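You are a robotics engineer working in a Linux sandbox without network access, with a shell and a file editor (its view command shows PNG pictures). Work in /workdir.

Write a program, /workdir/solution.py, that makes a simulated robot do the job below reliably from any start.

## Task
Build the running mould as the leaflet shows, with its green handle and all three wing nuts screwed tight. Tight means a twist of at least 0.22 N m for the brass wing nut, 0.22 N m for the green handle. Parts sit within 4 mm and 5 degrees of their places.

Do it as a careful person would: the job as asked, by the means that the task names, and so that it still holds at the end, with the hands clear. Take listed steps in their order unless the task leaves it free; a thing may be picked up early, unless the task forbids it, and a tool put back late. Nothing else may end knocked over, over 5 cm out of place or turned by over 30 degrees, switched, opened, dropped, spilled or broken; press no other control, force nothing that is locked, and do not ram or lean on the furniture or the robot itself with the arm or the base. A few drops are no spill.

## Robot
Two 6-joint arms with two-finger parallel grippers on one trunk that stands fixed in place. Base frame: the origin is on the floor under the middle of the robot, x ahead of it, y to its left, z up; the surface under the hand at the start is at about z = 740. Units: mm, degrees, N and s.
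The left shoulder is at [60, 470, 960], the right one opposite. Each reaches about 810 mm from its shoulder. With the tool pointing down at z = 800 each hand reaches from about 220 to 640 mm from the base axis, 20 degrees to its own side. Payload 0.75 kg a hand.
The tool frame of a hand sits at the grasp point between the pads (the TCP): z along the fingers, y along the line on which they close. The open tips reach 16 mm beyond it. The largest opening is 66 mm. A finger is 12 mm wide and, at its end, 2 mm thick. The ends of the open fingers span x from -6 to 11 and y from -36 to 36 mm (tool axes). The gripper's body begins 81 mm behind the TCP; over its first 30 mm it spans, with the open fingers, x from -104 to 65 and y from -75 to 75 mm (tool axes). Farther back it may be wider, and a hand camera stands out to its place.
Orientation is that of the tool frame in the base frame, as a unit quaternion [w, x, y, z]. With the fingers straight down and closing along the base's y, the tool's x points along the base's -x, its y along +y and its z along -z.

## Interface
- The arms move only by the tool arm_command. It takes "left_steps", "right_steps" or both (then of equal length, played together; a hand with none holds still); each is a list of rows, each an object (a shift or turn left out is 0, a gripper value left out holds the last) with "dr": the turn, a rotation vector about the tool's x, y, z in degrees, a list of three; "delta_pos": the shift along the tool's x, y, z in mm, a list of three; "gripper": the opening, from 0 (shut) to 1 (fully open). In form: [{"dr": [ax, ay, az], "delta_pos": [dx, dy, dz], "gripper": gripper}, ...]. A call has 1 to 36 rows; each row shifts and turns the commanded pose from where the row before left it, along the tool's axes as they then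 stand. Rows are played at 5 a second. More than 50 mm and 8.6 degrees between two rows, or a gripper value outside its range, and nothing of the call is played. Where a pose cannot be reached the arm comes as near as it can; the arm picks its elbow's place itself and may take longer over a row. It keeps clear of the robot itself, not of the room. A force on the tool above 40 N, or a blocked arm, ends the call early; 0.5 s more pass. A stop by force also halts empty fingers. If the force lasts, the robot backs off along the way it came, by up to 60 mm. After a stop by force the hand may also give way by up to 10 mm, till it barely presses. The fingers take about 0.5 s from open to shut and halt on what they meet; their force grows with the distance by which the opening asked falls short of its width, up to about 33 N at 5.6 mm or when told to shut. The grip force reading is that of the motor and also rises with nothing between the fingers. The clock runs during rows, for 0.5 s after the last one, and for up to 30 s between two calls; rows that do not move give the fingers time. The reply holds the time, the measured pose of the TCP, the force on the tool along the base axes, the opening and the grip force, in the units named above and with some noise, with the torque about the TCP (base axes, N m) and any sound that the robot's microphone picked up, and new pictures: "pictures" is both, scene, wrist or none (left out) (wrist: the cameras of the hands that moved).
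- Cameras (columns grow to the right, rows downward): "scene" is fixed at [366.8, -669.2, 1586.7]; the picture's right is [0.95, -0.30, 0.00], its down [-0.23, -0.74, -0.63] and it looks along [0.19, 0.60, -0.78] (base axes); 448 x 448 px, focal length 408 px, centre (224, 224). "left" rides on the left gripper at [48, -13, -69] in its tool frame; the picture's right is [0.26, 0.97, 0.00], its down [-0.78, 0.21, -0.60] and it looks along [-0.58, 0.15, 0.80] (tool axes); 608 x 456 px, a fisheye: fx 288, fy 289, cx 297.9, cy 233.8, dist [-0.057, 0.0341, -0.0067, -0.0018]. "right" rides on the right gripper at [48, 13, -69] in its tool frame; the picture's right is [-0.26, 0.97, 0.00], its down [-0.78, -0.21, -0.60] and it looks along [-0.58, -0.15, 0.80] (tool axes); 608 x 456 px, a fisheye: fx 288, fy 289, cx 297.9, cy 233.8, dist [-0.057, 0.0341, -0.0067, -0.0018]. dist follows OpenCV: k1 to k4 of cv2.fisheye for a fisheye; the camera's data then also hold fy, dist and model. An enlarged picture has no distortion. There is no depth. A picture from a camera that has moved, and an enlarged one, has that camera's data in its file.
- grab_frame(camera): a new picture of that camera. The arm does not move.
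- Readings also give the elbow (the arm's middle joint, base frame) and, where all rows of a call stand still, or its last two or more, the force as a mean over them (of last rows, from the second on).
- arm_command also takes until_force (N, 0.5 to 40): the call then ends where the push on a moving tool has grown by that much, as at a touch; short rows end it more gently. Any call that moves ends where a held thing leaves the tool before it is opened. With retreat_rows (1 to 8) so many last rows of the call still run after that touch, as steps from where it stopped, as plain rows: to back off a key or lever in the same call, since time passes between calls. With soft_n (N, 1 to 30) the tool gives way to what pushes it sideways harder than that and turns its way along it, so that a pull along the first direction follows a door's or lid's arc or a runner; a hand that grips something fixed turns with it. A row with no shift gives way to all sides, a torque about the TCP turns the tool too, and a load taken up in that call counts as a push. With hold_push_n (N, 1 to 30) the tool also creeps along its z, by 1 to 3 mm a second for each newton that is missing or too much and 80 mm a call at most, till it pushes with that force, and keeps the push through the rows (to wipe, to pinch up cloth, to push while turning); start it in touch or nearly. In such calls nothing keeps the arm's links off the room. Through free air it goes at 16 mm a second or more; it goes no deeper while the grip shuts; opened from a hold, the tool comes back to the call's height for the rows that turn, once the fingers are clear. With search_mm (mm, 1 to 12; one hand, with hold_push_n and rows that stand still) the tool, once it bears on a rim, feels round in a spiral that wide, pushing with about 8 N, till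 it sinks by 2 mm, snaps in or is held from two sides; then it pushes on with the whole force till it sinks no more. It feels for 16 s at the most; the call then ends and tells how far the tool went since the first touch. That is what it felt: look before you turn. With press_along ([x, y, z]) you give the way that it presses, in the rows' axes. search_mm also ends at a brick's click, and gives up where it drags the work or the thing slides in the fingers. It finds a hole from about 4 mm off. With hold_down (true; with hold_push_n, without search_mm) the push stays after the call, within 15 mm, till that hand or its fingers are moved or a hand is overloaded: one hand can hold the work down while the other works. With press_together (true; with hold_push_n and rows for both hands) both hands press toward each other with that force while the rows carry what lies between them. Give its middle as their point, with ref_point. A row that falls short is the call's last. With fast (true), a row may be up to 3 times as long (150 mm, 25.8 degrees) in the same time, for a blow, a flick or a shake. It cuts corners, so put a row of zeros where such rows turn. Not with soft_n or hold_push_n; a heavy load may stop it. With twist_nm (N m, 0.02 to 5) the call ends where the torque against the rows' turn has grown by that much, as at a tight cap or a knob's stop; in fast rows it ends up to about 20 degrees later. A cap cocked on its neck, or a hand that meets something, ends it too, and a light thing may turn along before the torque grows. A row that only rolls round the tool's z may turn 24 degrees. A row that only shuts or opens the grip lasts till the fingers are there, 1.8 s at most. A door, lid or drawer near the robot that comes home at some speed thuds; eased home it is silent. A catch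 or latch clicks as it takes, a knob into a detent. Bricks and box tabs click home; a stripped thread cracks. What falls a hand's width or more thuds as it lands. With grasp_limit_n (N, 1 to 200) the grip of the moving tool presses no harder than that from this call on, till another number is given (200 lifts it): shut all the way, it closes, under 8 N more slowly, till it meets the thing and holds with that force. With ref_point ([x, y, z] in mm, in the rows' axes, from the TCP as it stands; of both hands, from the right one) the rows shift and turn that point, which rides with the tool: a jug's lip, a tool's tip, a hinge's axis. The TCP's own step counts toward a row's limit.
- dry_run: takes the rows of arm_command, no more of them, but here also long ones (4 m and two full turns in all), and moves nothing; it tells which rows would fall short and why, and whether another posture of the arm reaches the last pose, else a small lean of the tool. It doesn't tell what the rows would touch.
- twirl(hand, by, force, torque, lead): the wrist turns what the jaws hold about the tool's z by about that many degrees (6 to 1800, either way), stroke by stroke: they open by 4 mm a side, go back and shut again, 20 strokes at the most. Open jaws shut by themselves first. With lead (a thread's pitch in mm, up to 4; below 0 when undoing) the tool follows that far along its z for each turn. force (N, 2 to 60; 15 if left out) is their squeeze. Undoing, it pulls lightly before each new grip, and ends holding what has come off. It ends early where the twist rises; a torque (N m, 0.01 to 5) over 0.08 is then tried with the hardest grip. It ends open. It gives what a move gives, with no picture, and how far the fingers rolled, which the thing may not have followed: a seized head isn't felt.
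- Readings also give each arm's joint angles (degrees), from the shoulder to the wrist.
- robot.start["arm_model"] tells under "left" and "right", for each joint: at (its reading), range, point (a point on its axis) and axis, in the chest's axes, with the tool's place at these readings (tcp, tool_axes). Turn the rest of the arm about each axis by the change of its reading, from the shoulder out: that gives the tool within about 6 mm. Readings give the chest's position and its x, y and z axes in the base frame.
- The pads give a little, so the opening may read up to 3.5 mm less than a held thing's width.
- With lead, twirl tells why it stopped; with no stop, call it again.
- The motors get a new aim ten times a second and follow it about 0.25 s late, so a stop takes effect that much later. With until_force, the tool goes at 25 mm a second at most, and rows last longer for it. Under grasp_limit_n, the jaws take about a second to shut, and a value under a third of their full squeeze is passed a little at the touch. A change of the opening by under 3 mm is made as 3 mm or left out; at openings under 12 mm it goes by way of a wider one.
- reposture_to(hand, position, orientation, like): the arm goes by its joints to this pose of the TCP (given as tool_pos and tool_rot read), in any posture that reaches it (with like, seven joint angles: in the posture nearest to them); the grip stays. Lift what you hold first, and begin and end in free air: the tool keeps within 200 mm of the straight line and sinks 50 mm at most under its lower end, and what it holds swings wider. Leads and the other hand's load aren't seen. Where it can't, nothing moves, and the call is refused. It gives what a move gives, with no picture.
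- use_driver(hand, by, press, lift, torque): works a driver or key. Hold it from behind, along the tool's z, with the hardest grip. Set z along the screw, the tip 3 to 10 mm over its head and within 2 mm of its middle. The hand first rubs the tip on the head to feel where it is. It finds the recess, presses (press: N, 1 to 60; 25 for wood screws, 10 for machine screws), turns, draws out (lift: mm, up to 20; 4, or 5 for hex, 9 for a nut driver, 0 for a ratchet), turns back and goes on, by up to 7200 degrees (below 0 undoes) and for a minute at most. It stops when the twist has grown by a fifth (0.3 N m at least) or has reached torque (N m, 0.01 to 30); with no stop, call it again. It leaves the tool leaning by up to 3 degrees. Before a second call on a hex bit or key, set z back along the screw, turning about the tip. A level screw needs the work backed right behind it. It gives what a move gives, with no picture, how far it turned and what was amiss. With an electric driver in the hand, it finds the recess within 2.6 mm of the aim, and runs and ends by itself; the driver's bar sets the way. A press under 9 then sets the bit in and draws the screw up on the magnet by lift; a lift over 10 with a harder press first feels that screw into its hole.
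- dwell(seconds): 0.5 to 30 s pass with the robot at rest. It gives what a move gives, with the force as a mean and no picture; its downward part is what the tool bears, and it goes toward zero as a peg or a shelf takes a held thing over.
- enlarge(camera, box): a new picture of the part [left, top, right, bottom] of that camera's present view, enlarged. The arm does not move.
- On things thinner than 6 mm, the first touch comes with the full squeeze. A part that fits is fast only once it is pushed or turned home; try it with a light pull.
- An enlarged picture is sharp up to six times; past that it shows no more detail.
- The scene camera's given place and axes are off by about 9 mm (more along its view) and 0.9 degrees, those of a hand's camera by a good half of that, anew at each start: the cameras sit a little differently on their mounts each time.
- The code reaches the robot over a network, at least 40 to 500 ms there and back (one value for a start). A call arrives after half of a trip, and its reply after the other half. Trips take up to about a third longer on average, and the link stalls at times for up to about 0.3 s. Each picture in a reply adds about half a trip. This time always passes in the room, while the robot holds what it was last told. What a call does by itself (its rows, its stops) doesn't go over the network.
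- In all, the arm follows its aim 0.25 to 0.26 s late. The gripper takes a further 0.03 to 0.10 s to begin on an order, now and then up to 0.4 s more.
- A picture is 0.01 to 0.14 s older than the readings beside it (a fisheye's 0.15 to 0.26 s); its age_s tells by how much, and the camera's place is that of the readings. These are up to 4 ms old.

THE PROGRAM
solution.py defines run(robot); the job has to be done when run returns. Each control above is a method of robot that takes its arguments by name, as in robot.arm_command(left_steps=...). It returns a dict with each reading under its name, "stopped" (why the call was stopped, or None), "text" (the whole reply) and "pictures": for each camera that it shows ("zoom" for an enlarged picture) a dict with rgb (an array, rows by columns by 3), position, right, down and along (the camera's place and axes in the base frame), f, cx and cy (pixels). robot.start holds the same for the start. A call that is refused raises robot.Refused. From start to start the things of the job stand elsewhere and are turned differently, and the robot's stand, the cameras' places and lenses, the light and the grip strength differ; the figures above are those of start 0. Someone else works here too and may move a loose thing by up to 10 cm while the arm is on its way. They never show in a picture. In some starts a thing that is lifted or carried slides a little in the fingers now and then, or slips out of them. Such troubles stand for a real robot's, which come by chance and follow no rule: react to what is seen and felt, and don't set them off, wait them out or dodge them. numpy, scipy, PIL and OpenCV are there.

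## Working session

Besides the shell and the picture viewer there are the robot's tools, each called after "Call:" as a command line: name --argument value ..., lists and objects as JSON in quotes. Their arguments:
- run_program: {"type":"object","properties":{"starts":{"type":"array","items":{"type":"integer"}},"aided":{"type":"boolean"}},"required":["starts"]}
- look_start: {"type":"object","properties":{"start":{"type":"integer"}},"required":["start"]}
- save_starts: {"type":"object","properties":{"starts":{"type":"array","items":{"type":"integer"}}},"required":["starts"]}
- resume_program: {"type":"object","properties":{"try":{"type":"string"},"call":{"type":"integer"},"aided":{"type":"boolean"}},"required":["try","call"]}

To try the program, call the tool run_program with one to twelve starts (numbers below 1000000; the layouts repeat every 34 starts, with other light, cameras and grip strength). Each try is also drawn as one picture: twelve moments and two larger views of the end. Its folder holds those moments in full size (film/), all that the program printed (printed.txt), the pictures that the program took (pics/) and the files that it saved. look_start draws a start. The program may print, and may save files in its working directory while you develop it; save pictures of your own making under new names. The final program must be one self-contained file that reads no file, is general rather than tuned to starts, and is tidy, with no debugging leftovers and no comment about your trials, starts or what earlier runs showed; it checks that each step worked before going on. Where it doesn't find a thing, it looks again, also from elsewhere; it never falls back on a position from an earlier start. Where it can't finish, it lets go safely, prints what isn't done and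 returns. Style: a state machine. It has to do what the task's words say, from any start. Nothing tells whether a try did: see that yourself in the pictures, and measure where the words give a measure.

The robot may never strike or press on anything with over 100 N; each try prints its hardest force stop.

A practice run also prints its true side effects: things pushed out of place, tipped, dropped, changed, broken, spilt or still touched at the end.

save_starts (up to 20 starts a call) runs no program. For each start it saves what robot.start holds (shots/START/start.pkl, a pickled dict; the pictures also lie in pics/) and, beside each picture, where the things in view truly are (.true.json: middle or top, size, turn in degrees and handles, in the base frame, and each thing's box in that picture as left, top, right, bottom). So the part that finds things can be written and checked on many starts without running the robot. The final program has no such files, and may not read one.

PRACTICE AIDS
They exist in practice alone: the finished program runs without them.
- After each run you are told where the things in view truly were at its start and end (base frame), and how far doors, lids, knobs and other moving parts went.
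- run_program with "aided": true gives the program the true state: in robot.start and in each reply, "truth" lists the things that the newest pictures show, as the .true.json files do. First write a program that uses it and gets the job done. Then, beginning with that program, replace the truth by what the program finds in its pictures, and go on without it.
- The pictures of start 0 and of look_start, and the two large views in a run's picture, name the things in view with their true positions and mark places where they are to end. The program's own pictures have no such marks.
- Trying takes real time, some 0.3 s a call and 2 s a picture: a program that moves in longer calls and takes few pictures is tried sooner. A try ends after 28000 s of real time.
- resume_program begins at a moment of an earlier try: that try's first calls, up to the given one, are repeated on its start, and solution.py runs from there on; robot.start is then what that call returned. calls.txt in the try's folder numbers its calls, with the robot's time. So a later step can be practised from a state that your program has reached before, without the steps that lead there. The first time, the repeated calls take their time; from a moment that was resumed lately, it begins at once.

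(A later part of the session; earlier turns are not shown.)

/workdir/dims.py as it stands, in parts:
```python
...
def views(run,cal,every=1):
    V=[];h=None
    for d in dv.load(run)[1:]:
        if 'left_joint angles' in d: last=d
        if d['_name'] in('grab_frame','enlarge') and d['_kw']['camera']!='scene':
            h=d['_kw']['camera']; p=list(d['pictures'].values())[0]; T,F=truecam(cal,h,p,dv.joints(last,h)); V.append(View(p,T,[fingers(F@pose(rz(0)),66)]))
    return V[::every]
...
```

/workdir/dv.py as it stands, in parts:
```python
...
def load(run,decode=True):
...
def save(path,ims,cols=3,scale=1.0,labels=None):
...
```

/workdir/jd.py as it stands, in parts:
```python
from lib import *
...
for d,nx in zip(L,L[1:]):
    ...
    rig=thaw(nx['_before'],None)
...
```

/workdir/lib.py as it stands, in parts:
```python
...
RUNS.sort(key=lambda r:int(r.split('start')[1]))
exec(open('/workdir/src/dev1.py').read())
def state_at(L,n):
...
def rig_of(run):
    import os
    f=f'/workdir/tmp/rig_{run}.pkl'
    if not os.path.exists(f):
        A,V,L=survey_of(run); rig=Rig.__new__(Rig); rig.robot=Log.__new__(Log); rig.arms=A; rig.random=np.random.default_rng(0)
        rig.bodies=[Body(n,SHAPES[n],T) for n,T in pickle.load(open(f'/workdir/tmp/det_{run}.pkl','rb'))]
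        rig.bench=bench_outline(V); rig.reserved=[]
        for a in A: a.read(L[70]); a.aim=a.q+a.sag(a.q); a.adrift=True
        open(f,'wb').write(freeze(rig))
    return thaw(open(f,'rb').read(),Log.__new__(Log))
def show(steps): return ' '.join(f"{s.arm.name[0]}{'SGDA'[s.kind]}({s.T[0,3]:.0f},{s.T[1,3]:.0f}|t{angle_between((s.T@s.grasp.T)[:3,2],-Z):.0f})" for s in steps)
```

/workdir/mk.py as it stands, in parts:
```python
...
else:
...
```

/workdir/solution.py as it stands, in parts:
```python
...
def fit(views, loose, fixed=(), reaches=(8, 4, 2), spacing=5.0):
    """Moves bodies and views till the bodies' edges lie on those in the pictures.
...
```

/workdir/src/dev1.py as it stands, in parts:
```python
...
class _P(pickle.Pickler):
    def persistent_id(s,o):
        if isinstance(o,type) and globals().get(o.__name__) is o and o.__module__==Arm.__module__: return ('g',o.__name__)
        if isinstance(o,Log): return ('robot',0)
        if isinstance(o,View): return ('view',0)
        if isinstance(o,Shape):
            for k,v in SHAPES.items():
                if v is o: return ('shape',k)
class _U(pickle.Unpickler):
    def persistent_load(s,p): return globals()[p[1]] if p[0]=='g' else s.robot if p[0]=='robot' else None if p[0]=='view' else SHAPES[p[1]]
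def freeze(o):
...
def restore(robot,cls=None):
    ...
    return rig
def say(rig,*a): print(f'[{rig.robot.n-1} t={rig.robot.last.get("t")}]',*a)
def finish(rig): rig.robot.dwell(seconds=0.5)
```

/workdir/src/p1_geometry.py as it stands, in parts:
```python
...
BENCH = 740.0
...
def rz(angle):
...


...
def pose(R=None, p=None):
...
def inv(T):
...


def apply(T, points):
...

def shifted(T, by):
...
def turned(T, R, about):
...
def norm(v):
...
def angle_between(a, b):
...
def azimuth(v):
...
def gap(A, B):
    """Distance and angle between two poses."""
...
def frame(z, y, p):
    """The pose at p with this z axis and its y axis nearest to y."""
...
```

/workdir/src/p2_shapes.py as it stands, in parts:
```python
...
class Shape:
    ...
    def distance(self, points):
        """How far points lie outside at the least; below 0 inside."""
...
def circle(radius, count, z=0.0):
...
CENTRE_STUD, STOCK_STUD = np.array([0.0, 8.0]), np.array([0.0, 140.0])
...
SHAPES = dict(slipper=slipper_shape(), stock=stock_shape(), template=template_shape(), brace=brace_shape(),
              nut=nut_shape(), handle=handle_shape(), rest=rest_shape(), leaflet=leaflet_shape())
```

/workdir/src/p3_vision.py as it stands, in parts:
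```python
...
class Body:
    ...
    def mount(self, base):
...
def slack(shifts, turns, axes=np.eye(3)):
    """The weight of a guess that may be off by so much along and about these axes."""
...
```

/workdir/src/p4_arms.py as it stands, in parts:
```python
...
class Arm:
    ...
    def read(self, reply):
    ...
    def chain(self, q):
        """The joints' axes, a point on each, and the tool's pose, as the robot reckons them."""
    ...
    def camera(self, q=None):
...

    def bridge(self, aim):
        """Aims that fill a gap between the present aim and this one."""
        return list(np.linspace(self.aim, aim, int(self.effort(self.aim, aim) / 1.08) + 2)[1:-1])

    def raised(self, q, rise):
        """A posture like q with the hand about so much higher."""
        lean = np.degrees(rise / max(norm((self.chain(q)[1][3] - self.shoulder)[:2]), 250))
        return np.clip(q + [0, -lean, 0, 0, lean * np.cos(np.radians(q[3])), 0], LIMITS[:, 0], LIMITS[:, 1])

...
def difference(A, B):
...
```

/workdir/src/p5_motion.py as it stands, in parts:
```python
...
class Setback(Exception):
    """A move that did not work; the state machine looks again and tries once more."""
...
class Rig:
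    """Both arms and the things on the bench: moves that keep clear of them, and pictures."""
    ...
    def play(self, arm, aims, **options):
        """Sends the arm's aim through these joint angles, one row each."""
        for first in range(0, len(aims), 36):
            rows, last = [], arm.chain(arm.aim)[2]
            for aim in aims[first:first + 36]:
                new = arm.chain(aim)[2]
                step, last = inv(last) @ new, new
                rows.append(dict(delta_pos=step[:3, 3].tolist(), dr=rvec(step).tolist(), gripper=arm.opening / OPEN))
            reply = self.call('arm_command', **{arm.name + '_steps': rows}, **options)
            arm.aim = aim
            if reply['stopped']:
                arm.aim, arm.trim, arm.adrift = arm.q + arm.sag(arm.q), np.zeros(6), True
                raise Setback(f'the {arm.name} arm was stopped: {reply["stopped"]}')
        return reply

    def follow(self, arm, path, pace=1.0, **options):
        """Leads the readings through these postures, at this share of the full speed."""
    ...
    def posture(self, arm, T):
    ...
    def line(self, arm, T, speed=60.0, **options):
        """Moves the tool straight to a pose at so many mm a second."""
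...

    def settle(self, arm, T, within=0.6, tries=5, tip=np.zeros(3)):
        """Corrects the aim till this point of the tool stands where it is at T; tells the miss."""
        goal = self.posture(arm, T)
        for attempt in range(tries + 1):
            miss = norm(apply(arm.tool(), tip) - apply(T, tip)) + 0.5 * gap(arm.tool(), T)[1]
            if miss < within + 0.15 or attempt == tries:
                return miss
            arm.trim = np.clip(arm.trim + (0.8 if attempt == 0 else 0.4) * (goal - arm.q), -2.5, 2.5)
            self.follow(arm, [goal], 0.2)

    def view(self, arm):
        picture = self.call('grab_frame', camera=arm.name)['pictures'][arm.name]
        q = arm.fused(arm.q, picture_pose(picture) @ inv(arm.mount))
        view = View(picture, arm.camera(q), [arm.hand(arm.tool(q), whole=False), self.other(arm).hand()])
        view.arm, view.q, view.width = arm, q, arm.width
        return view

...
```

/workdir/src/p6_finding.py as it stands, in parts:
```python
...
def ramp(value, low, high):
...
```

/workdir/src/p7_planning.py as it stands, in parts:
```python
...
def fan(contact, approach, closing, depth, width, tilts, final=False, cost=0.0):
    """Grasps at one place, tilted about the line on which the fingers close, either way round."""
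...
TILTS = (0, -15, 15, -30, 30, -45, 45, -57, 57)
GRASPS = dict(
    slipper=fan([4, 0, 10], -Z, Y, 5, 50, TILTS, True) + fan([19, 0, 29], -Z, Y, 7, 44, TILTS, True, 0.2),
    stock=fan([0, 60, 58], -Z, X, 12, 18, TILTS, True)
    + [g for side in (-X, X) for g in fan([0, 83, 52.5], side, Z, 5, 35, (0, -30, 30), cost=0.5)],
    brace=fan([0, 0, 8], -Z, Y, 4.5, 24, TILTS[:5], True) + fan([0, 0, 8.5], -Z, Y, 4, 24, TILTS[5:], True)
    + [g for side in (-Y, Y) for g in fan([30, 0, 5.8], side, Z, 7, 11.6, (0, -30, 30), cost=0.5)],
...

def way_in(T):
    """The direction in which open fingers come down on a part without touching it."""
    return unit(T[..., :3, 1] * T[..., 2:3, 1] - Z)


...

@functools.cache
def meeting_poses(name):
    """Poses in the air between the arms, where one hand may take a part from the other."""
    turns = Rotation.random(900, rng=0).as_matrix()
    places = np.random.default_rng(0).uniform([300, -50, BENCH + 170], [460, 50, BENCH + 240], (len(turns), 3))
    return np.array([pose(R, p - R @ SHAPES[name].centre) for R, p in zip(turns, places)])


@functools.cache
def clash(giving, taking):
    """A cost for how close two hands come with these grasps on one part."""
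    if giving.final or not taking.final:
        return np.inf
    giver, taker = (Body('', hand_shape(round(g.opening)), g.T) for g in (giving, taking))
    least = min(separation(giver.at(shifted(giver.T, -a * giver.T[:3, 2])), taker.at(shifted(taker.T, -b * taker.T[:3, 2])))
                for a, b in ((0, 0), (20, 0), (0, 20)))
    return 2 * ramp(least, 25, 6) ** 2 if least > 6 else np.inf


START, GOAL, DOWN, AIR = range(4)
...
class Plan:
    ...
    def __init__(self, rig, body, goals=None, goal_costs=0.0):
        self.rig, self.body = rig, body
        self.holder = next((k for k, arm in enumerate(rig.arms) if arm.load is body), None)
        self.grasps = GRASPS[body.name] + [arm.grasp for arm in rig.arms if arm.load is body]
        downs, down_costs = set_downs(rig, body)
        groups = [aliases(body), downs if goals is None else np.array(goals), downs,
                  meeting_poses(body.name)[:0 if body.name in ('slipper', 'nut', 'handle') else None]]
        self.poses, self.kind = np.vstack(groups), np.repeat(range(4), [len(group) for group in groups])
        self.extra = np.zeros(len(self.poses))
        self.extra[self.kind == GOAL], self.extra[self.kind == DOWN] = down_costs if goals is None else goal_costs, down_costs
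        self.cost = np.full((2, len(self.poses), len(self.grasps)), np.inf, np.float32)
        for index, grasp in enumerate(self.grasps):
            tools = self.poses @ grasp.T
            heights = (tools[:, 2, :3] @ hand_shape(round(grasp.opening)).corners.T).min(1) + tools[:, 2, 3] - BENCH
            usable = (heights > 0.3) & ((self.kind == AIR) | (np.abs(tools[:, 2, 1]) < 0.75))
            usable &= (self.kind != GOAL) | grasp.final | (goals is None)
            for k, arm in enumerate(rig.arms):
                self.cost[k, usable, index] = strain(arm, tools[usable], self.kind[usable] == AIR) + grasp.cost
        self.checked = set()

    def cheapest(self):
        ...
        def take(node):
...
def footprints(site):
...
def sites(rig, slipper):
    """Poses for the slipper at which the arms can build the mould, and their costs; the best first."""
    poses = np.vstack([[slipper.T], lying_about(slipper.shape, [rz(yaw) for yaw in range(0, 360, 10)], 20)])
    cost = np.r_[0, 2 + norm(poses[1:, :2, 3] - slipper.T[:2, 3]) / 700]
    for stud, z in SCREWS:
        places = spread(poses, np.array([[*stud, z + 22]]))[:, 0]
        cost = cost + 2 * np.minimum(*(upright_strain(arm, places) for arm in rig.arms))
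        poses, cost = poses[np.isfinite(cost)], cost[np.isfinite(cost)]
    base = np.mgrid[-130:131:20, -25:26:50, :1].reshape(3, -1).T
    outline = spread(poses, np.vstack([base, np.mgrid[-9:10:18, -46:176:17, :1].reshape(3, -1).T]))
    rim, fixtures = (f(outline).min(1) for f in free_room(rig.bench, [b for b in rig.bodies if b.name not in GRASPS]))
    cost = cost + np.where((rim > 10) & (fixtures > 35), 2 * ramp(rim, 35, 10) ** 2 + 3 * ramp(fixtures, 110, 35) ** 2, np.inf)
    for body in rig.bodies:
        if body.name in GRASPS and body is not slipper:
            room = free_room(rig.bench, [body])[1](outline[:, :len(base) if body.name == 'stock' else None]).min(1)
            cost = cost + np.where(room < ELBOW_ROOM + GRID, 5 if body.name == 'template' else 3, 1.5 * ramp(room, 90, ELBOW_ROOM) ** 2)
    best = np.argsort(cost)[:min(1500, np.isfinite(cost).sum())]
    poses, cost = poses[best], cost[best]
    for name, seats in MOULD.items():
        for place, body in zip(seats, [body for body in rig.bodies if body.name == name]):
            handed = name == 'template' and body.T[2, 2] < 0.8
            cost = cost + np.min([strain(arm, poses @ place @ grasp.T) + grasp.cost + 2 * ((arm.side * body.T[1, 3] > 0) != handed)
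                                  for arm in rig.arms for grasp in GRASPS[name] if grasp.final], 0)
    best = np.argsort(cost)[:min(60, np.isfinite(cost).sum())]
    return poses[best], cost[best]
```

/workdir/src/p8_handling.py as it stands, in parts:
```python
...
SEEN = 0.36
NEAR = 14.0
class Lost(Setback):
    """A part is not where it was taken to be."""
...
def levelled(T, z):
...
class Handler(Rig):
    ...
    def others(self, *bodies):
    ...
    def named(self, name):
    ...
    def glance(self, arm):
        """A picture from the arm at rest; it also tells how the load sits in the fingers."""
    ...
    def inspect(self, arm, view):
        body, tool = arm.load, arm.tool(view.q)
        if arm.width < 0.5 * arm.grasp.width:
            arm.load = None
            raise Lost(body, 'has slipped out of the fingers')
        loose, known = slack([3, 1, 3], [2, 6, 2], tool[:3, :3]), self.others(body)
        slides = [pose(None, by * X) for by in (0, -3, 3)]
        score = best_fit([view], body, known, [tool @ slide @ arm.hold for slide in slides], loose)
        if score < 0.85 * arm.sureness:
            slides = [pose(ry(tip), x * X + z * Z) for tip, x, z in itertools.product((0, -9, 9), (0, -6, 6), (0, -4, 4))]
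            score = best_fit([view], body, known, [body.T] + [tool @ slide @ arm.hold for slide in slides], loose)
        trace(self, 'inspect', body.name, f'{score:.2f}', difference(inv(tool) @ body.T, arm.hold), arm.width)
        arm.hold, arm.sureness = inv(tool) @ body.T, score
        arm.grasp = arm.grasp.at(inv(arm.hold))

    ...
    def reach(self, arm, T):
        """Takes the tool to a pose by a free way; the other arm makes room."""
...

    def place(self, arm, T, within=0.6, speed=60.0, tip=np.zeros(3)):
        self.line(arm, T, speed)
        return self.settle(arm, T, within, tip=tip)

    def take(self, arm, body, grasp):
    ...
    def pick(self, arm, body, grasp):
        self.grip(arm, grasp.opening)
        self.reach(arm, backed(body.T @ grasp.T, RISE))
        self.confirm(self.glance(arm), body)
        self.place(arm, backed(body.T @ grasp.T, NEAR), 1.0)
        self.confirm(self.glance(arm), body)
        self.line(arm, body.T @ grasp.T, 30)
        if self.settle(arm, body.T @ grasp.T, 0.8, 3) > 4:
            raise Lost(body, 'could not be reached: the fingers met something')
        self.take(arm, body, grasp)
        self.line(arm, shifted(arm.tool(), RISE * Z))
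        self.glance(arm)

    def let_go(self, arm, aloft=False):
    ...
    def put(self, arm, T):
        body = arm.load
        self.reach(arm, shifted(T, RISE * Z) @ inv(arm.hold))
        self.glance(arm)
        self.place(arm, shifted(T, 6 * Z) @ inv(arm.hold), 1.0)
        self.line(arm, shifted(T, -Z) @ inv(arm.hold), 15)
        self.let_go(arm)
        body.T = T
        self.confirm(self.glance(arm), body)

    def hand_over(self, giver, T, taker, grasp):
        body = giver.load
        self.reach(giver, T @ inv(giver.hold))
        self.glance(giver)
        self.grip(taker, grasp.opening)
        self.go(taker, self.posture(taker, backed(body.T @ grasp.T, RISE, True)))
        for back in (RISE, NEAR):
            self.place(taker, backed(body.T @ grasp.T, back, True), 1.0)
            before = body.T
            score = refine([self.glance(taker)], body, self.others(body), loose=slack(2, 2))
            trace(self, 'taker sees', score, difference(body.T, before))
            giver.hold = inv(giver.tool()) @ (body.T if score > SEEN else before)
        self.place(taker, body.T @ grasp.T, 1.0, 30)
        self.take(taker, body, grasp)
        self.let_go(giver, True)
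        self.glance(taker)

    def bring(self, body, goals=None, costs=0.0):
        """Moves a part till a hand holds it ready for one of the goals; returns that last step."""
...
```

```bash
cd /workdir; python - <<'E'
s=open('src/p5_motion.py').read()
a=s.index("    def settle("); b=s.index("    def view(")
s=s[:a]+'''    def settle(self, arm, T, within=0.8, tries=5, tips=circle(15, 3, 10)):
        """Corrects the aim till these points of the tool stand where they are at T; tells the miss."""
        goal = self.posture(arm, T)
        for attempt in range(tries + 1):
            miss = norm((apply(arm.tool(), tips) - apply(T, tips)) * [1, 1, 0.6]).max()
            if miss < within or attempt == tries:
                return miss
            arm.trim = np.clip(arm.trim + (0.8 if attempt == 0 else 0.4) * (goal - arm.q), -2.5, 2.5)
            self.follow(arm, [goal], 0.2)

'''+s[b:]
open('src/p5_motion.py','w').write(s)
s=open('src/p8_handling.py').read()
s=s.replace('''    def place(self, arm, T, within=0.6, speed=60.0, tip=np.zeros(3)):
        self.line(arm, T, speed)
        return self.settle(arm, T, within, tip=tip)
''','''    def place(self, arm, T, within=1.2, speed=60.0):
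        self.line(arm, T, speed)
        return self.settle(arm, T, within, 3)
''').replace(", NEAR), 1.0)",", NEAR))").replace("inv(arm.hold), 1.0)","inv(arm.hold))").replace("back, True), 1.0)","back, True))")
open('src/p8_handling.py','w').write(s)
s=open('src/dev1.py').read()
s=s.replace("        if isinstance(o,View): return ('view',0)\n","        if isinstance(o,View): return ('view',0)\n        if isinstance(o,np.ndarray) and o.ndim==3 and o.dtype==np.uint8: return ('img',o.shape)\n")
s=s.replace("else None if p[0]=='view' else","else None if p[0]=='view' else np.broadcast_to(np.uint8(0),p[1]) if p[0]=='img' else")
s+='''def trace(rig,*a):
    if hasattr(rig.robot,'last'): say(rig,*[f'{x:.2f}' if isinstance(x,float) else x for x in a])
def show(steps): return ' '.join(f"{s.arm.name[0]}{'SGDA'[s.kind]}({s.T[0,3]:.0f},{s.T[1,3]:.0f}|t{angle_between((s.T@s.grasp.T)[:3,2],-Z):.0f})" for s in steps)
'''
s=s.replace("""print(f'[{rig.robot.n-1} t={rig.robot.last.get("t")}]',*a)""","""print(f'[{rig.robot.n-1}]',*a,flush=True)""")
open('src/dev1.py','w').write(s)
E
cat > src/p9_building.py <<'E'
# ---------------------------------------------------------------- building the mould

STUD_TOPS = dict(centre=('slipper', [0, 8, 83.6]), low=('slipper', [-110, 0, 90.8]), high=('slipper', [110, 0, 102.8]),
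                 stock=('stock', [0, 132, 102.7]))
HOLES = dict(stock=[[0, 0, 18], [0, 22, 18]], template=[[0, 0, 70], [0, 132, 70]], brace=[[-89, 0, 0], [89, 0, 0]])
FEELERS = np.vstack([np.zeros((2, 3)), circle(0.9, 5)[[0, 2, 4, 1, 3]], circle(1.7, 5)[[1, 3, 0, 2, 4]]])
PITCH, ROLL = 1.25, 160.0


class Builder(Handler):
    """Puts the parts on the slipper's studs."""

    @property
    def slipper(self):
        return self.named('slipper')[0]

    def stud(self, name):
        part, top = STUD_TOPS[name]
        return apply(levelled(self.named(part)[0].T, BENCH), top)

    def track(self, views):
        """Fits the slipper and what is mounted on it to new pictures."""
        slipper, before = self.slipper, levelled(self.slipper.T, BENCH)
        riders = {body: levelled(body.seat, body.height) for body in self.bodies if body.base is slipper}
        loose = {slipper: slack([4, 4, 0.3], [0.2, 0.2, 3]), **{body: slack([0.7, 0.7, 0.3], [0.3, 0.3, 1]) for body in riders}}

        def attempt(T):
            slipper.T = T
            for body, seat in riders.items():
                body.seat = seat
            scores = np.array(list(fit(views, loose, self.others(*loose)).values()))
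            return scores.prod(1).sum() / (scores[:, 1].sum() + 5)

        score = attempt(before)
        if score < 0.5:
            starts = [shifted(turned(before, rz(yaw), views[0].centre), by) for yaw in (0, -3, 3) for by in [0, *circle(5, 6)]]
            score = attempt(max(starts, key=attempt))
        trace(self, 'track', score, difference(slipper.T, before), *[f'{b.name} {difference(b.seat, s)[[0,1,5]]}' for b, s in riders.items() if b.name == 'stock'])
        if score < SEEN:
            slipper.T = before
            raise Lost(slipper, 'is not where it was')

    def watch(self, arm):
        view = self.glance(arm)
        self.track([view])
        return view

    def lower(self, arm, seat, gates, aside=0.0):
        """Lets the load down to its seat; at each gate, a height above the seat, it has to slip over something."""
        body, holes = arm.load, np.array(HOLES[arm.load.name], float)

        def tool(height, off=0):
            return seat() @ pose(None, height * Z + off) @ inv(arm.hold)

        def height():
            trace(self, 'holes', *(apply(inv(seat()) @ body.T, holes) - holes), 'F', arm.force)
            return (apply(inv(seat()) @ body.T, holes) - holes)[:, 2].max()

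        self.reach(arm, tool(max(gates[0] + 25, 90 * bool(aside)), aside * X))
        self.watch(arm)
        self.line(arm, tool(gates[0] + 8, aside * X))
        for gate in gates:
            for off in FEELERS:
                self.place(arm, tool(gate + 4, off), 1.5)
                self.watch(arm)
                self.settle(arm, tool(gate + 3, off), 0.7, tips=apply(arm.hold, holes))
                height()
                self.line(arm, tool(gate - 6, off), 15)
                self.watch(arm)
                if height() < gate - 2:
                    break
            else:
                raise Setback(f'the {body.name} does not go over its studs')
        self.line(arm, tool(-2), 20)
        self.watch(arm)
        if height() > 4:
            raise Setback(f'the {body.name} does not go home')
        self.let_go(arm)
        body.T = seat()
        body.mount(self.slipper)
        body.height = body.seat[2, 3]
        self.watch(arm)

    def upright(self, arm, point, roll):
        """The tool's pose with the load upright at a point and the wrist rolled so far clockwise."""
        outward = (point - arm.shoulder) * [1, 1, 0]
        T = frame(-Z, np.cross(Z, outward), point) @ pose(rz(roll)) @ arm.hold
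        return pose(levelled(T, 0)[:3, :3], point) @ inv(arm.hold)

    def brace_seat(self, post, flip):
        ends = self.stud(post), self.stud('stock')
        middle = (ends[0] + ends[1]) / 2
        return pose(rz(azimuth(ends[1] - ends[0]) + flip), [*middle[:2], ends[0][2] - 19])


E
cat > src/x1.py <<'E'
def run(robot):
    rig=restore(robot,Builder); S=rig.slipper; st=rig.named('stock')[0]; te=rig.named('template')[0]
    P,c=sites(rig,S); say(rig,c[:3],gap(P[0],S.T))
    if gap(P[0],S.T)[0]>1: 
        s=rig.bring(S,P,c); rig.put(s.arm,s.T)
    seat_=lambda: levelled(S.T,BENCH)@seat(CENTRE_STUD,0)
    s=rig.bring(st,[seat_()]); rig.lower(s.arm,seat_,[65.6,21.5])
    seat_=lambda: levelled(st.T,BENCH)
    s=rig.bring(te,[seat_()]); rig.lower(s.arm,seat_,[32.7,14],4)
    h=rig.named('handle')[0]
    s=rig.bring(h,[pose(rz(a),rig.stud('centre')) for a in range(0,360,30)])
    finish(rig)
E
python - <<'E'
import re
s=open('/workdir/lib.py').read()
s=s.replace("rig=Rig.__new__(Rig)","rig=Builder.__new__(Builder)")
s=s[:s.index("def show(steps)")]
open('/workdir/lib.py','w').write(s)
E
rm -f tmp/rig_*.pkl; export OMP_NUM_THREADS=1; python - <<'E'
import sys; sys.path.insert(0,'/workdir')
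from topv import *
ims=[]
for run in ['009_start0','009_start1','018_start22','017_start10','017_start2','017_start4']:
    rig=rig_of(run); P,c=sites(rig,rig.slipper); print(run,c[0],gap(P[0],rig.slipper.T), rig.named('template')[0].T[2,:3]); ims.append(top(rig,footprints(P[0]),0.35))
dv.save('tmp/a.png',ims,3,1)
E
```

```text
009_start0 5.2328490483283145 (153.57263491146966, 63.48798389216229) [0. 0. 1.]
009_start1 4.618956479843915 (103.90730376020774, 24.921600035752636) [-0.  0.  1.]
018_start22 3.4792984629247856 (137.64460332975173, 165.57063435418283) [ 0. -0.  1.]
017_start10 6.196503640481747 (106.09392965938835, 169.4884963689146) [-0.06 -0.09  0.99]
017_start2 2.586307011500783 (61.031536985736274, 42.63662067530503) [-1.    0.   -0.04]
017_start4 7.083136077960333 (138.05585600824688, 108.92139558903598) [ 0.94 -0.    0.35]
```

View /workdir/tmp/a.png

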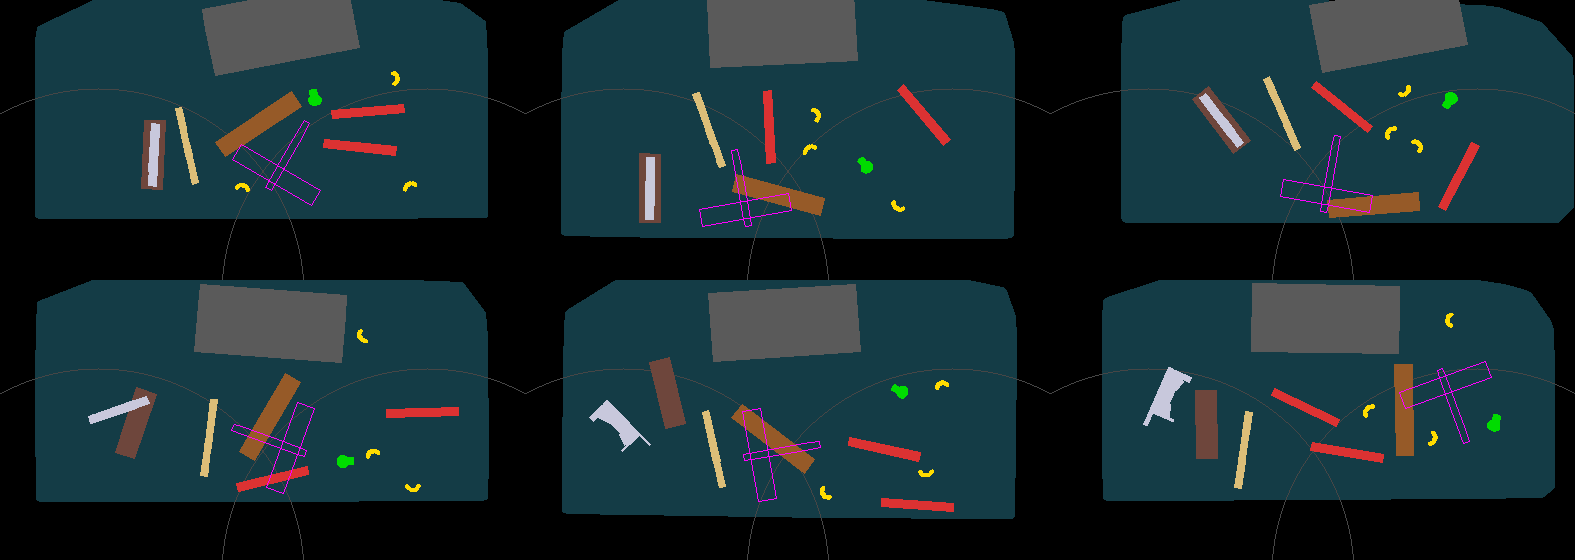

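```bash
cd /workdir; export OMP_NUM_THREADS=1; python mk.py src/x1.py 009_start0 70
```

```text
4265 bytes of state
```

Call:
resume_program --try "009_start0" --call 70 --aided true

```text
start 0: the program crashed; ended at 245 s after 67 calls; force stops 0; side effects: horse stock is still touched; picture: runs/019_start0/film.png
truly, at the start (base frame, mm): mould slipper middle [542.0, 8.0, 791.0], turned -57.0 degrees; mould stock middle [481.0, 213.0, 791.0], turned -78.0 degrees; zinc template middle [455.0, 308.0, 789.0], turned -93.0 degrees; red brace middle [476.0, -281.0, 746.0], turned 84.0 degrees; red brace middle [578.0, -306.0, 746.0], turned 95.0 degrees; green handle middle [621.0, -153.0, 757.0], turned 7.0 degrees; brass wing nut middle [362.0, 53.0, 748.0], turned -103.0 degrees; brass wing nut middle [365.0, -423.0, 748.0], turned -66.0 degrees; brass wing nut middle [673.0, -384.0, 748.0], turned -175.0 degrees; template rest middle [456.0, 308.0, 781.0], turned -93.0 degrees
truly, at the end (base frame, mm): mould slipper middle [394.0, -43.0, 792.0], turned -120.0 degrees; mould stock middle [455.0, -78.0, 828.0], turned -121.0 degrees; zinc template middle [455.0, 308.0, 789.0], turned -93.0 degrees; red brace middle [476.0, -281.0, 746.0], turned 84.0 degrees; red brace middle [578.0, -306.0, 746.0], turned 95.0 degrees; green handle middle [621.0, -153.0, 757.0], turned 7.0 degrees; brass wing nut middle [365.0, -423.0, 748.0], turned -66.0 degrees; brass wing nut middle [673.0, -384.0, 748.0], turned -175.0 degrees; leaflet middle [816.0, -55.0, 873.0], turned -79.0 degrees; template rest middle [456.0, 308.0, 781.0], turned -93.0 degrees
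[70] [5.23 5.79 5.82] (153.57263491146966, 63.48798389216229)
[70] lS(545,11|t30) lG(400,-40|t30)
[76] confirm slipper 0.60 [ 0.45  1.3  -0.41 -0.16 -0.22 -0.06]
[81] confirm slipper 0.52 [ 0.45 -1.02  0.59 -0.3   0.17 -0.02]
[89] inspect slipper 0.61 [ 3.69 -0.27 -2.3   0.05  0.07 -0.  ] 49.60
[89] lG(400,-40|t30)
[92] inspect slipper 0.54 [-0.08 -0.    0.06  0.01  0.01 -0.01] 49.60
[101] confirm slipper 0.58 [-0.22 -0.57 -0.18 -0.48  0.03 -0.53]
[101] lS(428,204|t30) lG(407,-45|t30)
[105] confirm stock 0.81 [-0.88  1.24  0.15  0.61  0.03 -0.08]
[110] confirm stock 0.59 [ 0.68  0.87 -0.4   0.67  0.12 -0.  ]
[116] inspect stock 0.62 [-0.58  1.12  1.01 -0.63 -0.32  0.45] 17.50
[116] lG(407,-45|t30)
[119] inspect stock 0.64 [ 0.13 -0.01 -0.1   0.02  0.11  0.02] 17.30
[119] track 0.74 [-0.55  0.14 -0.    0.    0.   -0.22]
[123] inspect stock 0.66 [-0.01  0.    0.01  0.01 -0.03  0.01] 17.30
[123] track 0.76 [-0.04  0.02 -0.01 -0.   -0.    0.08]
[128] holes [-0.24 -0.45 65.83] [-0.2  -0.45 65.8 ] F [ 5.2 -5.8 -1.2]
[131] inspect stock 0.65 [-0.03 -0.04  0.01  0.02 -0.02 -0.01] 17.30
[131] track 0.81 [-0.13  0.55 -0.02  0.   -0.   -0.25]
[131] holes [ 0.22  0.59 60.77] [ 0.05  0.59 60.82] F [-1.3  3.8 -0.2]
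[137] inspect stock 0.29 [-5.04  0.2  -7.38 -0.18  7.84  0.1 ] 17.30
[137] track 0.04 [ 0.4  -0.93 -0.   -0.    0.   -3.42]
Traceback (most recent call last):
  File "solution.py", line 1790, in run
    s=rig.bring(st,[seat_()]); rig.lower(s.arm,seat_,[65.6,21.5])
                               ~~~~~~~~~^^^^^^^^^^^^^^^^^^^^^^^^^
  File "solution.py", line 1710, in lower
    self.watch(arm)
    ~~~~~~~~~~^^^^^
  File "solution.py", line 1690, in watch
    self.track([view])
    ~~~~~~~~~~^^^^^^^^
  File "solution.py", line 1686, in track
    raise Lost(slipper, 'is not where it was')
<run_path>.Lost: the slipper is not where it was
```

```bash
cd /workdir; export OMP_NUM_THREADS=1; python sv.py 019_start0 131 137 -f; python jd.py 019_start0 124 137 | cut -c1-220
```

```text
124 2 daim [0. 0. 0. 0. 0. 0.] dq [0. 0. 0. 0. 0. 0.] err/band [ 0.85 -0.53 -0.52 -0.94  4.85  0.16] F [ 5.4 -6.4 -1.8]
125 2 daim [-0.08 -0.4  -0.99  0.35  0.45 -1.04] dq [ 0.01 -0.07 -0.14  0.25  0.56 -0.72] err/band [ 0.47 -1.09 -2.95 -0.06  3.67 -0.62] F [-1.5  3.4 -3.2]
126 2 daim [-0.02  0.43 -0.23 -0.03  0.01  0.85] dq [-0.    0.01 -0.18  0.13 -0.    0.3 ] err/band [ 0.38 -0.38 -3.11 -1.39  3.8   0.76] F [-3.7  4.9 -2.7]
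127 2 daim [ 0.02 -0.11 -0.16 -0.24  0.02 -0.87] dq [-0.01 -0.06 -0.6  -0.18  0.39 -0.18] err/band [ 0.48 -0.45 -1.87 -1.86  0.15 -0.96] F [-4.2  5.4 -3.6]
128 2 daim [ 0.03  0.63  0.77  0.27 -0.33  0.46] dq [ 0.01  0.09  0.6   0.08 -0.71 -0.01] err/band [ 0.56  0.44 -1.38 -0.23  4.05  0.22] F [ 5.2 -5.8 -1.2]
129 6 daim [-0.02  0.63  0.97 -0.46 -1.32  0.75] dq [ 0.03  0.17  0.69 -0.38 -0.89  0.7 ] err/band [ 0.34  1.21 -0.57 -0.87 -0.21  0.35] F [-2.   3.9 -0.4]
130 1 daim [0. 0. 0. 0. 0. 0.] dq [ 0.01  0.02  0.   -0.03  0.01 -0.  ] err/band [ 0.32  1.19 -0.58 -0.62 -0.34  0.35] F [-1.3  3.8 -0.2]
132 9 daim [-0.08  1.87  2.93 -0.76 -4.66  1.22] dq [-0.17  1.42  2.3  -0.89 -4.81  0.79] err/band [0.72 1.94 1.2  0.52 1.18 1.42] F [ 1.9 -2.9  5.2]
133 5 daim [0.37 0.48 0.39 0.51 0.27 0.13] dq [-0.04 -0.02  0.34 -0.28 -0.66  0.51] err/band [ 2.58  2.77  1.35  7.12 10.5   0.46] F [-0.4  4.3  6. ]
134 5 daim [ 0.07  0.25  0.06  0.25  0.3  -0.94] dq [-0.04  0.1  -0.25  0.5   0.46 -0.69] err/band [ 3.06  3.02  2.24  4.95  8.85 -0.18] F [-1.7  5.3  8. ]
135 5 daim [0.08 0.21 0.16 0.05 0.11 0.93] dq [-0.06 -0.05  0.16  0.18  0.02  0.28] err/band [3.72 3.44 2.26 3.78 9.75 1.46] F [-0.4  2.1  8.5]
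136 1 daim [0. 0. 0. 0. 0. 0.] dq [ 0.    0.02 -0.03 -0.    0.    0.  ] err/band [3.72 3.4  2.34 3.8  9.7  1.46] F [1.7 1.7 8.8]
```

View /workdir/tmp/a.png

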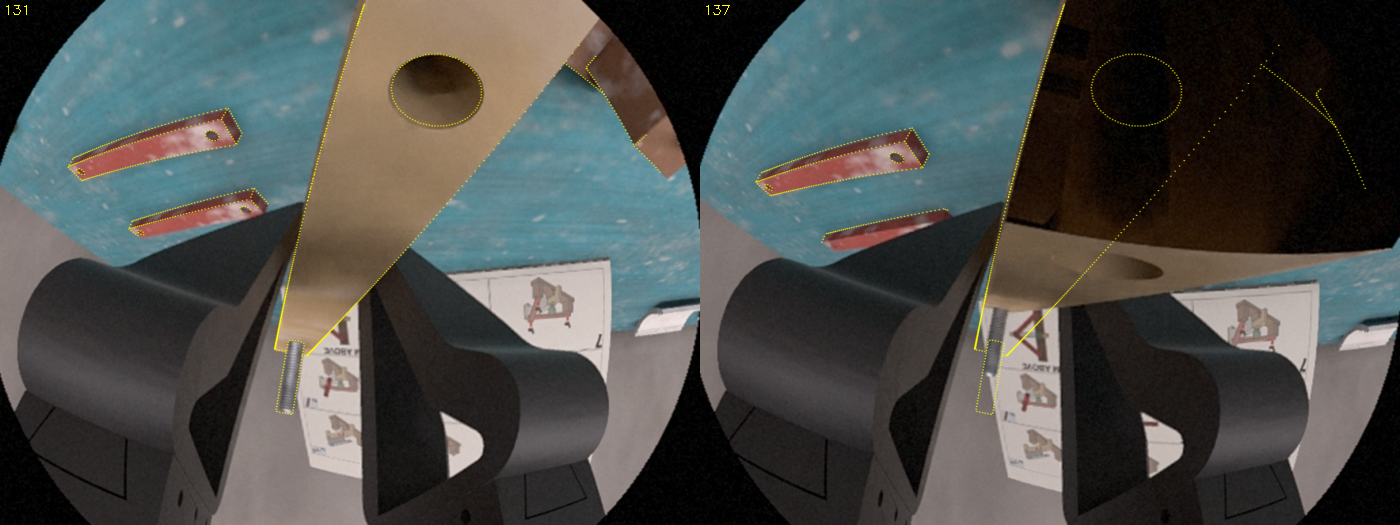

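```bash
cd /workdir; export OMP_NUM_THREADS=1; python - <<'E'
s=open('src/p7_planning.py').read()
s=s.replace("stock=fan([0, 60, 58], -Z, X, 12, 18, TILTS, True)","stock=fan([0, 10, 58], -Z, X, 12, 18, TILTS[:5], True) + fan([0, 55, 58], -Z, X, 12, 18, TILTS)")
s=s.replace("""def way_in(T):""","""@functools.cache
def crowding(name, grasp):
    \"\"\"A cost for how near the part comes to the hand's camera.\"\"\"
    room = SHAPES[name].distance(apply(grasp.T, [[48, 0, -69]]))[0]
    return 3 * ramp(room, 65, 20) ** 2 if room > 15 else np.inf


def way_in(T):""")
s=s.replace("self.kind[usable] == AIR) + grasp.cost\n","self.kind[usable] == AIR)\n            self.cost[..., index] += (grasp.cost + crowding(body.name, grasp)) * (index < len(GRASPS[body.name]))\n")
s=s.replace("@ grasp.T) + grasp.cost + 2 *","@ grasp.T) + grasp.cost + crowding(name, grasp) + 2 *")
s=s.replace("if giving.final or not taking.final:","if not taking.final:")
open('src/p7_planning.py','w').write(s)
s=open('src/p9_building.py').read()
s=s.replace("self.place(arm, tool(gate + 4, off), 1.5)","self.place(arm, tool(gate + 4, off), 1.5, 25)")
open('src/p9_building.py','w').write(s)
s=open('src/x1.py').read()
s=s.replace("    P,c=sites(rig,S); say(rig,c[:3],gap(P[0],S.T))\n    if gap(P[0],S.T)[0]>1: ","    P,c=sites(rig,S); say(rig,c[:3],gap(P[0],S.T))\n    if gap(P[0],S.T)[0]>1 and CALL==70: ")
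open('src/x1.py','w').write(s)
E
python - <<'E'
import sys; sys.path.insert(0,'/workdir')
from lib import *
for n in GRASPS: print(n,[round(float(crowding(n,g)),1) for g in GRASPS[n]])
E
python mk.py src/x1.py 019_start0 101
```

```text
slipper [1.1, 0.6, 1.4, 2.4, 3.0, 2.3, 3.0, 3.0, 3.0, inf, inf, 3.0, 2.2, inf, inf, 1.3, 0.7, inf, 2.5, 1.8, 0.9, 1.0, 1.6, inf, 1.3, 1.3, 1.3, inf, 2.2, 1.6, 1.0, inf, 3.0, 2.3, 1.4, inf]
stock [0.0, 0.0, 0.5, 0.0, 0.0, 0.5, 1.9, 0.0, 0.0, 1.9, 2.0, 0.0, inf, 0.0, 0.6, 0.5, inf, 0.0, 0.0, 1.9, inf, 0.4, 0.0, inf, inf, 1.4, 0.0, inf, 0.0, 0.0, 1.1, 0.0, 0.0, 1.1, 0.0, 0.0, 1.1, 0.0, 0.0, 1.1]
brace [0.0, 0.0, 0.0, 0.0, 0.0, 0.0, 0.7, 0.0, 0.0, 0.7, 2.7, 0.0, 0.0, 2.7, inf, 0.0, 0.0, inf, 0.0, 0.0, 1.5, 0.0, 0.0, 1.5, 0.0, 0.0, 1.5, 0.0, 0.0, 1.5]
nut [0.0, 0.0, 0.0, 0.0, 0.0, 0.0, 0.0, 0.0, 0.0, 0.0, 0.0, 0.0, 0.0, 0.0, 0.0, 0.0, 0.0, 0.0, 0.1, 0.0, 0.0, 0.1, 0.0, 0.0, 0.0, 0.0, 0.0, 0.0, 0.0, 0.0]
handle [0.0, 0.0, 0.0, 0.0, 0.0, 0.0, 0.0, 0.0, 0.0, 0.0, 0.0, 0.0, 0.0, 0.0, 0.0, 0.0, 0.0, 0.0, 0.3, 0.0, 0.0, 0.3, 0.3, 0.0, 0.0, 0.3]
template [0.0, 0.0, 0.1, 0.0, 0.0, 0.1, 1.1, 0.0, 0.0, 1.1, 3.0, 0.0, 0.0, 3.0, inf, 0.0, 0.0, inf, 0.0, 0.0, 0.1, 0.0, 0.0, 0.1, 1.1, 0.0, 0.0, 1.1, 3.0, 0.0, 0.0, 3.0, 3.0, 0.0, 0.0, inf, 0.0, 0.0, 0.1, 0.0, 0.0, 0.1, 1.1, 0.0, 0.0, 1.1, 2.2, 0.0, 0.0, 3.0, 1.2, 0.0, 0.0, inf, 0.0, 0.0, 0.1, 0.0, 0.0, 0.1, 1.8, 0.0, 0.0, 1.8, 0.0, 0.0, 0.1, 0.0, 0.0, 0.1, 1.8, 0.0, 0.0, 1.8, 0.0, 0.0, 0.1, 0.0, 0.0, 0.1, 1.8, 0.0, 0.0, 1.7, 0.0, 0.0, 0.1, 0.0, 0.0, 0.1, 2.0, 0.0, 0.0, 2.0, 0.0, 0.0, 0.1, 0.0, 0.0, 0.1, 2.0, 0.0, 0.0, 2.0, 0.0, 0.0, 0.1, 0.0, 0.0, 0.1, 1.3, 0.0, 0.0, 2.0, 3.0, 1.2, 1.9, 0.4, 1.8, inf, 0.9, 1.8, 0.3, inf, 1.5, 3.0, inf, 1.8, 0.3, 3.0, inf, 0.2, 1.8, 1.5]
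4558 bytes of state
```

Call:
resume_program --try "019_start0" --call 101 --aided true

```text
start 0: the program crashed; ended at 193 s after 2 calls; force stops 0; side effects: none; picture: runs/020_start0/film.png
truly, at the start (base frame, mm): mould slipper middle [542.0, 8.0, 791.0], turned -57.0 degrees; mould stock middle [481.0, 213.0, 791.0], turned -78.0 degrees; zinc template middle [455.0, 308.0, 789.0], turned -93.0 degrees; red brace middle [476.0, -281.0, 746.0], turned 84.0 degrees; red brace middle [578.0, -306.0, 746.0], turned 95.0 degrees; green handle middle [621.0, -153.0, 757.0], turned 7.0 degrees; brass wing nut middle [362.0, 53.0, 748.0], turned -103.0 degrees; brass wing nut middle [365.0, -423.0, 748.0], turned -66.0 degrees; brass wing nut middle [673.0, -384.0, 748.0], turned -175.0 degrees; template rest middle [456.0, 308.0, 781.0], turned -93.0 degrees
truly, at the end (base frame, mm): mould slipper middle [396.0, -44.0, 791.0], turned -121.0 degrees; mould stock middle [481.0, 213.0, 791.0], turned -78.0 degrees; zinc template middle [455.0, 308.0, 789.0], turned -93.0 degrees; red brace middle [476.0, -281.0, 746.0], turned 84.0 degrees; red brace middle [578.0, -306.0, 746.0], turned 95.0 degrees; green handle middle [621.0, -153.0, 757.0], turned 7.0 degrees; brass wing nut middle [362.0, 53.0, 748.0], turned -103.0 degrees; brass wing nut middle [365.0, -423.0, 748.0], turned -66.0 degrees; brass wing nut middle [673.0, -384.0, 748.0], turned -175.0 degrees; template rest middle [456.0, 308.0, 781.0], turned -93.0 degrees; leaflet middle [816.0, -55.0, 873.0], turned -79.0 degrees
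[101] [3.16 5.07 5.77] (0.0, 0.0)
[101] lS(428,204|t30) lG(407,-45|t30)
Traceback (most recent call last):
  File "solution.py", line 810, in call
    reply = getattr(self.robot, control)(**arguments)
  File "solution.py", line 1778, in f
    r=getattr(s.r,name)(**kw); s.add(name,kw,r,state); return r
Refused: row 11 steps farther than a row can; nothing moved

The above exception was the direct cause of the following exception:

Traceback (most recent call last):
  File "solution.py", line 1798, in run
    s=rig.bring(st,[seat_()]); rig.lower(s.arm,seat_,[65.6,21.5])
  File "solution.py", line 1644, in bring
    self.pick(step.arm, body, step.grasp)
    ~~~~~~~~~^^^^^^^^^^^^^^^^^^^^^^^^^^^^
  File "solution.py", line 1594, in pick
    self.reach(arm, backed(body.T @ grasp.T, RISE))
    ~~~~~~~~~~^^^^^^^^^^^^^^^^^^^^^^^^^^^^^^^^^^^^^
  File "solution.py", line 1573, in reach
    self.go(arm, self.posture(arm, T))
    ~~~~~~~^^^^^^^^^^^^^^^^^^^^^^^^^^^
  File "solution.py", line 932, in go
    self.follow(arm, self.route(arm, goal), 0.7 if arm.load else 1.0)
    ~~~~~~~~~~~^^^^^^^^^^^^^^^^^^^^^^^^^^^^^^^^^^^^^^^^^^^^^^^^^^^^^^
  File "solution.py", line 846, in follow
    return self.play(arm, arm.bridge(aims[0]) + aims + aims[-1:], **options)
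           ~~~~~~~~~^^^^^^^^^^^^^^^^^^^^^^^^^^^^^^^^^^^^^^^^^^^^^^^^^^^^^^^^
  File "solution.py", line 828, in play
    reply = self.call('arm_command', **{arm.name + '_steps': rows}, **options)
  File "solution.py", line 812, in call
    raise Setback(f'{control} was refused: {refusal}') from refusal
<run_path>.Setback: arm_command was refused: row 11 steps farther than a row can; nothing moved
```

```bash
cd /workdir; export OMP_NUM_THREADS=1; python - <<'E'
s=open('src/p4_arms.py').read()
a=s.index("    def bridge("); b=s.index("    def raised(")
s=s[:a]+'''    def bridge(self, a, b):
        """The aims that lead from aim a to aim b in steps that a row can take."""
        if (a[:5] == b[:5]).all():
            short = abs(a[5] - b[5]) < 23
        else:
            short = (np.array(gap(self.chain(a)[2], self.chain(b)[2])) < [49, 8.4]).all() and np.abs(a - b).max() < 25
        return [b] if short else self.bridge(a, (a + b) / 2) + self.bridge((a + b) / 2, b)

'''+s[b:]
open('src/p4_arms.py','w').write(s)
s=open('src/p5_motion.py').read()
s=s.replace('''one row each."""
''','''one row each."""
        aims = [aim for a, b in zip([arm.aim] + aims, aims) for aim in arm.bridge(a, b)]
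''').replace("arm.bridge(aims[0]) + aims + aims[-1:]","aims + aims[-1:]")
open('src/p5_motion.py','w').write(s)
E
python mk.py src/x1.py 019_start0 101
```

```text
4558 bytes of state
```

Call:
resume_program --try "019_start0" --call 101 --aided true

```text
start 0: the program crashed; ended at 313 s after 87 calls; force stops 0; side effects: horse stock is still touched; picture: runs/021_start0/film.png
truly, at the start (base frame, mm): mould slipper middle [542.0, 8.0, 791.0], turned -57.0 degrees; mould stock middle [481.0, 213.0, 791.0], turned -78.0 degrees; zinc template middle [455.0, 308.0, 789.0], turned -93.0 degrees; red brace middle [476.0, -281.0, 746.0], turned 84.0 degrees; red brace middle [578.0, -306.0, 746.0], turned 95.0 degrees; green handle middle [621.0, -153.0, 757.0], turned 7.0 degrees; brass wing nut middle [362.0, 53.0, 748.0], turned -103.0 degrees; brass wing nut middle [365.0, -423.0, 748.0], turned -66.0 degrees; brass wing nut middle [673.0, -384.0, 748.0], turned -175.0 degrees; template rest middle [456.0, 308.0, 781.0], turned -93.0 degrees
truly, at the end (base frame, mm): mould slipper middle [382.0, -33.0, 791.0], turned -120.0 degrees; mould stock middle [448.0, -77.0, 828.0], turned -121.0 degrees; zinc template middle [455.0, 308.0, 789.0], turned -93.0 degrees; red brace middle [476.0, -281.0, 746.0], turned 84.0 degrees; red brace middle [578.0, -306.0, 746.0], turned 95.0 degrees; green handle middle [621.0, -153.0, 757.0], turned 7.0 degrees; brass wing nut middle [365.0, -423.0, 748.0], turned -66.0 degrees; brass wing nut middle [673.0, -384.0, 748.0], turned -175.0 degrees; template rest middle [456.0, 308.0, 781.0], turned -93.0 degrees; leaflet middle [816.0, -55.0, 873.0], turned -79.0 degrees
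04 -0.01]
[142] holes [ 1.9  -0.03 69.  ] [ 1.9  -0.03 69.01] F [ 0.  -0.5 -4.4]
[145] inspect stock 0.79 [-0.02 -0.01 -0.03  0.   -0.03  0.01] 17.30
[145] track 0.78 [-0.13 -0.23 -0.06  0.03  0.03 -0.03]
[145] holes [ 3.47  1.09 64.99] [ 3.57  1.09 65.12] F [-0.7  1.7  0.9]
[148] inspect stock 0.78 [ 0.03  0.01  0.02 -0.01  0.01 -0.01] 17.30
[148] track 0.76 [ 0.05  0.12 -0.06  0.03  0.04  0.03]
[152] holes [-0.6   0.82 69.61] [-0.58  0.82 69.61] F [-0.2 -0.3 -1.4]
[155] inspect stock 0.79 [-0.07 -0.02 -0.04  0.01 -0.05  0.01] 17.30
[155] track 0.78 [-0.12 -0.26 -0.03  0.03  0.04 -0.02]
[155] holes [ 2.09  1.82 66.69] [ 2.09  1.82 66.84] F [ 1.2 -0.2  0.3]
[159] inspect stock 0.79 [-0.04  0.01 -0.05 -0.01 -0.05 -0.  ] 17.30
[159] track 0.77 [ 0.09  0.24 -0.05  0.04  0.04  0.04]
[162] holes [ 0.03 -1.1  68.62] [ 0.09 -1.1  68.66] F [-2.3  3.6 -2. ]
[165] inspect stock 0.80 [ 0.02 -0.01  0.03  0.01  0.03  0.  ] 17.30
[165] track 0.77 [-0.13 -0.19 -0.06  0.03  0.05 -0.01]
[165] holes [ 1.21  0.25 63.53] [ 1.18  0.25 63.74] F [-0.4  0.9 -0.7]
[169] inspect stock 0.78 [-0.    0.01  0.   -0.01 -0.01 -0.01] 17.30
[169] track 0.79 [ 0.06 -0.01 -0.02  0.02  0.04 -0.  ]
[171] holes [ 0.23  0.34 68.52] [ 0.28  0.34 68.48] F [-3.2  6.9 -1.5]
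[174] inspect stock 0.80 [-0.05  0.   -0.01  0.   -0.03 -0.  ] 17.30
[174] track 0.78 [ 0.14  0.36 -0.1   0.05  0.04  0.01]
[174] holes [ 2.17  0.66 62.82] [ 2.24  0.66 62.88] F [-1.4  3.5  0.1]
[180] inspect stock 0.48 [13.99  0.3   8.67  0.13  9.92 -0.3 ] 17.30
[180] track 0.77 [-3.02  1.44  0.02  0.03  0.02 -0.02]
[185] holes [ 0.35  9.18 39.94] [ 0.2   9.17 40.61] F [ 12.4 -14.2  23.7]
[188] inspect stock 0.46 [-0.18  0.6   1.14 -0.29  1.23 -0.04] 17.50
[188] track 0.28 [-3.23  4.56 -0.1   0.02  0.01 -3.1 ]
Traceback (most recent call last):
  File "solution.py", line 1803, in run
    s=rig.bring(st,[seat_()]); rig.lower(s.arm,seat_,[65.6,21.5])
                               ~~~~~~~~~^^^^^^^^^^^^^^^^^^^^^^^^^
  File "solution.py", line 1727, in lower
    self.watch(arm)
    ~~~~~~~~~~^^^^^
  File "solution.py", line 1703, in watch
    self.track([view])
    ~~~~~~~~~~^^^^^^^^
  File "solution.py", line 1699, in track
    raise Lost(slipper, 'is not where it was')
<run_path>.Lost: the slipper is not where it was
```

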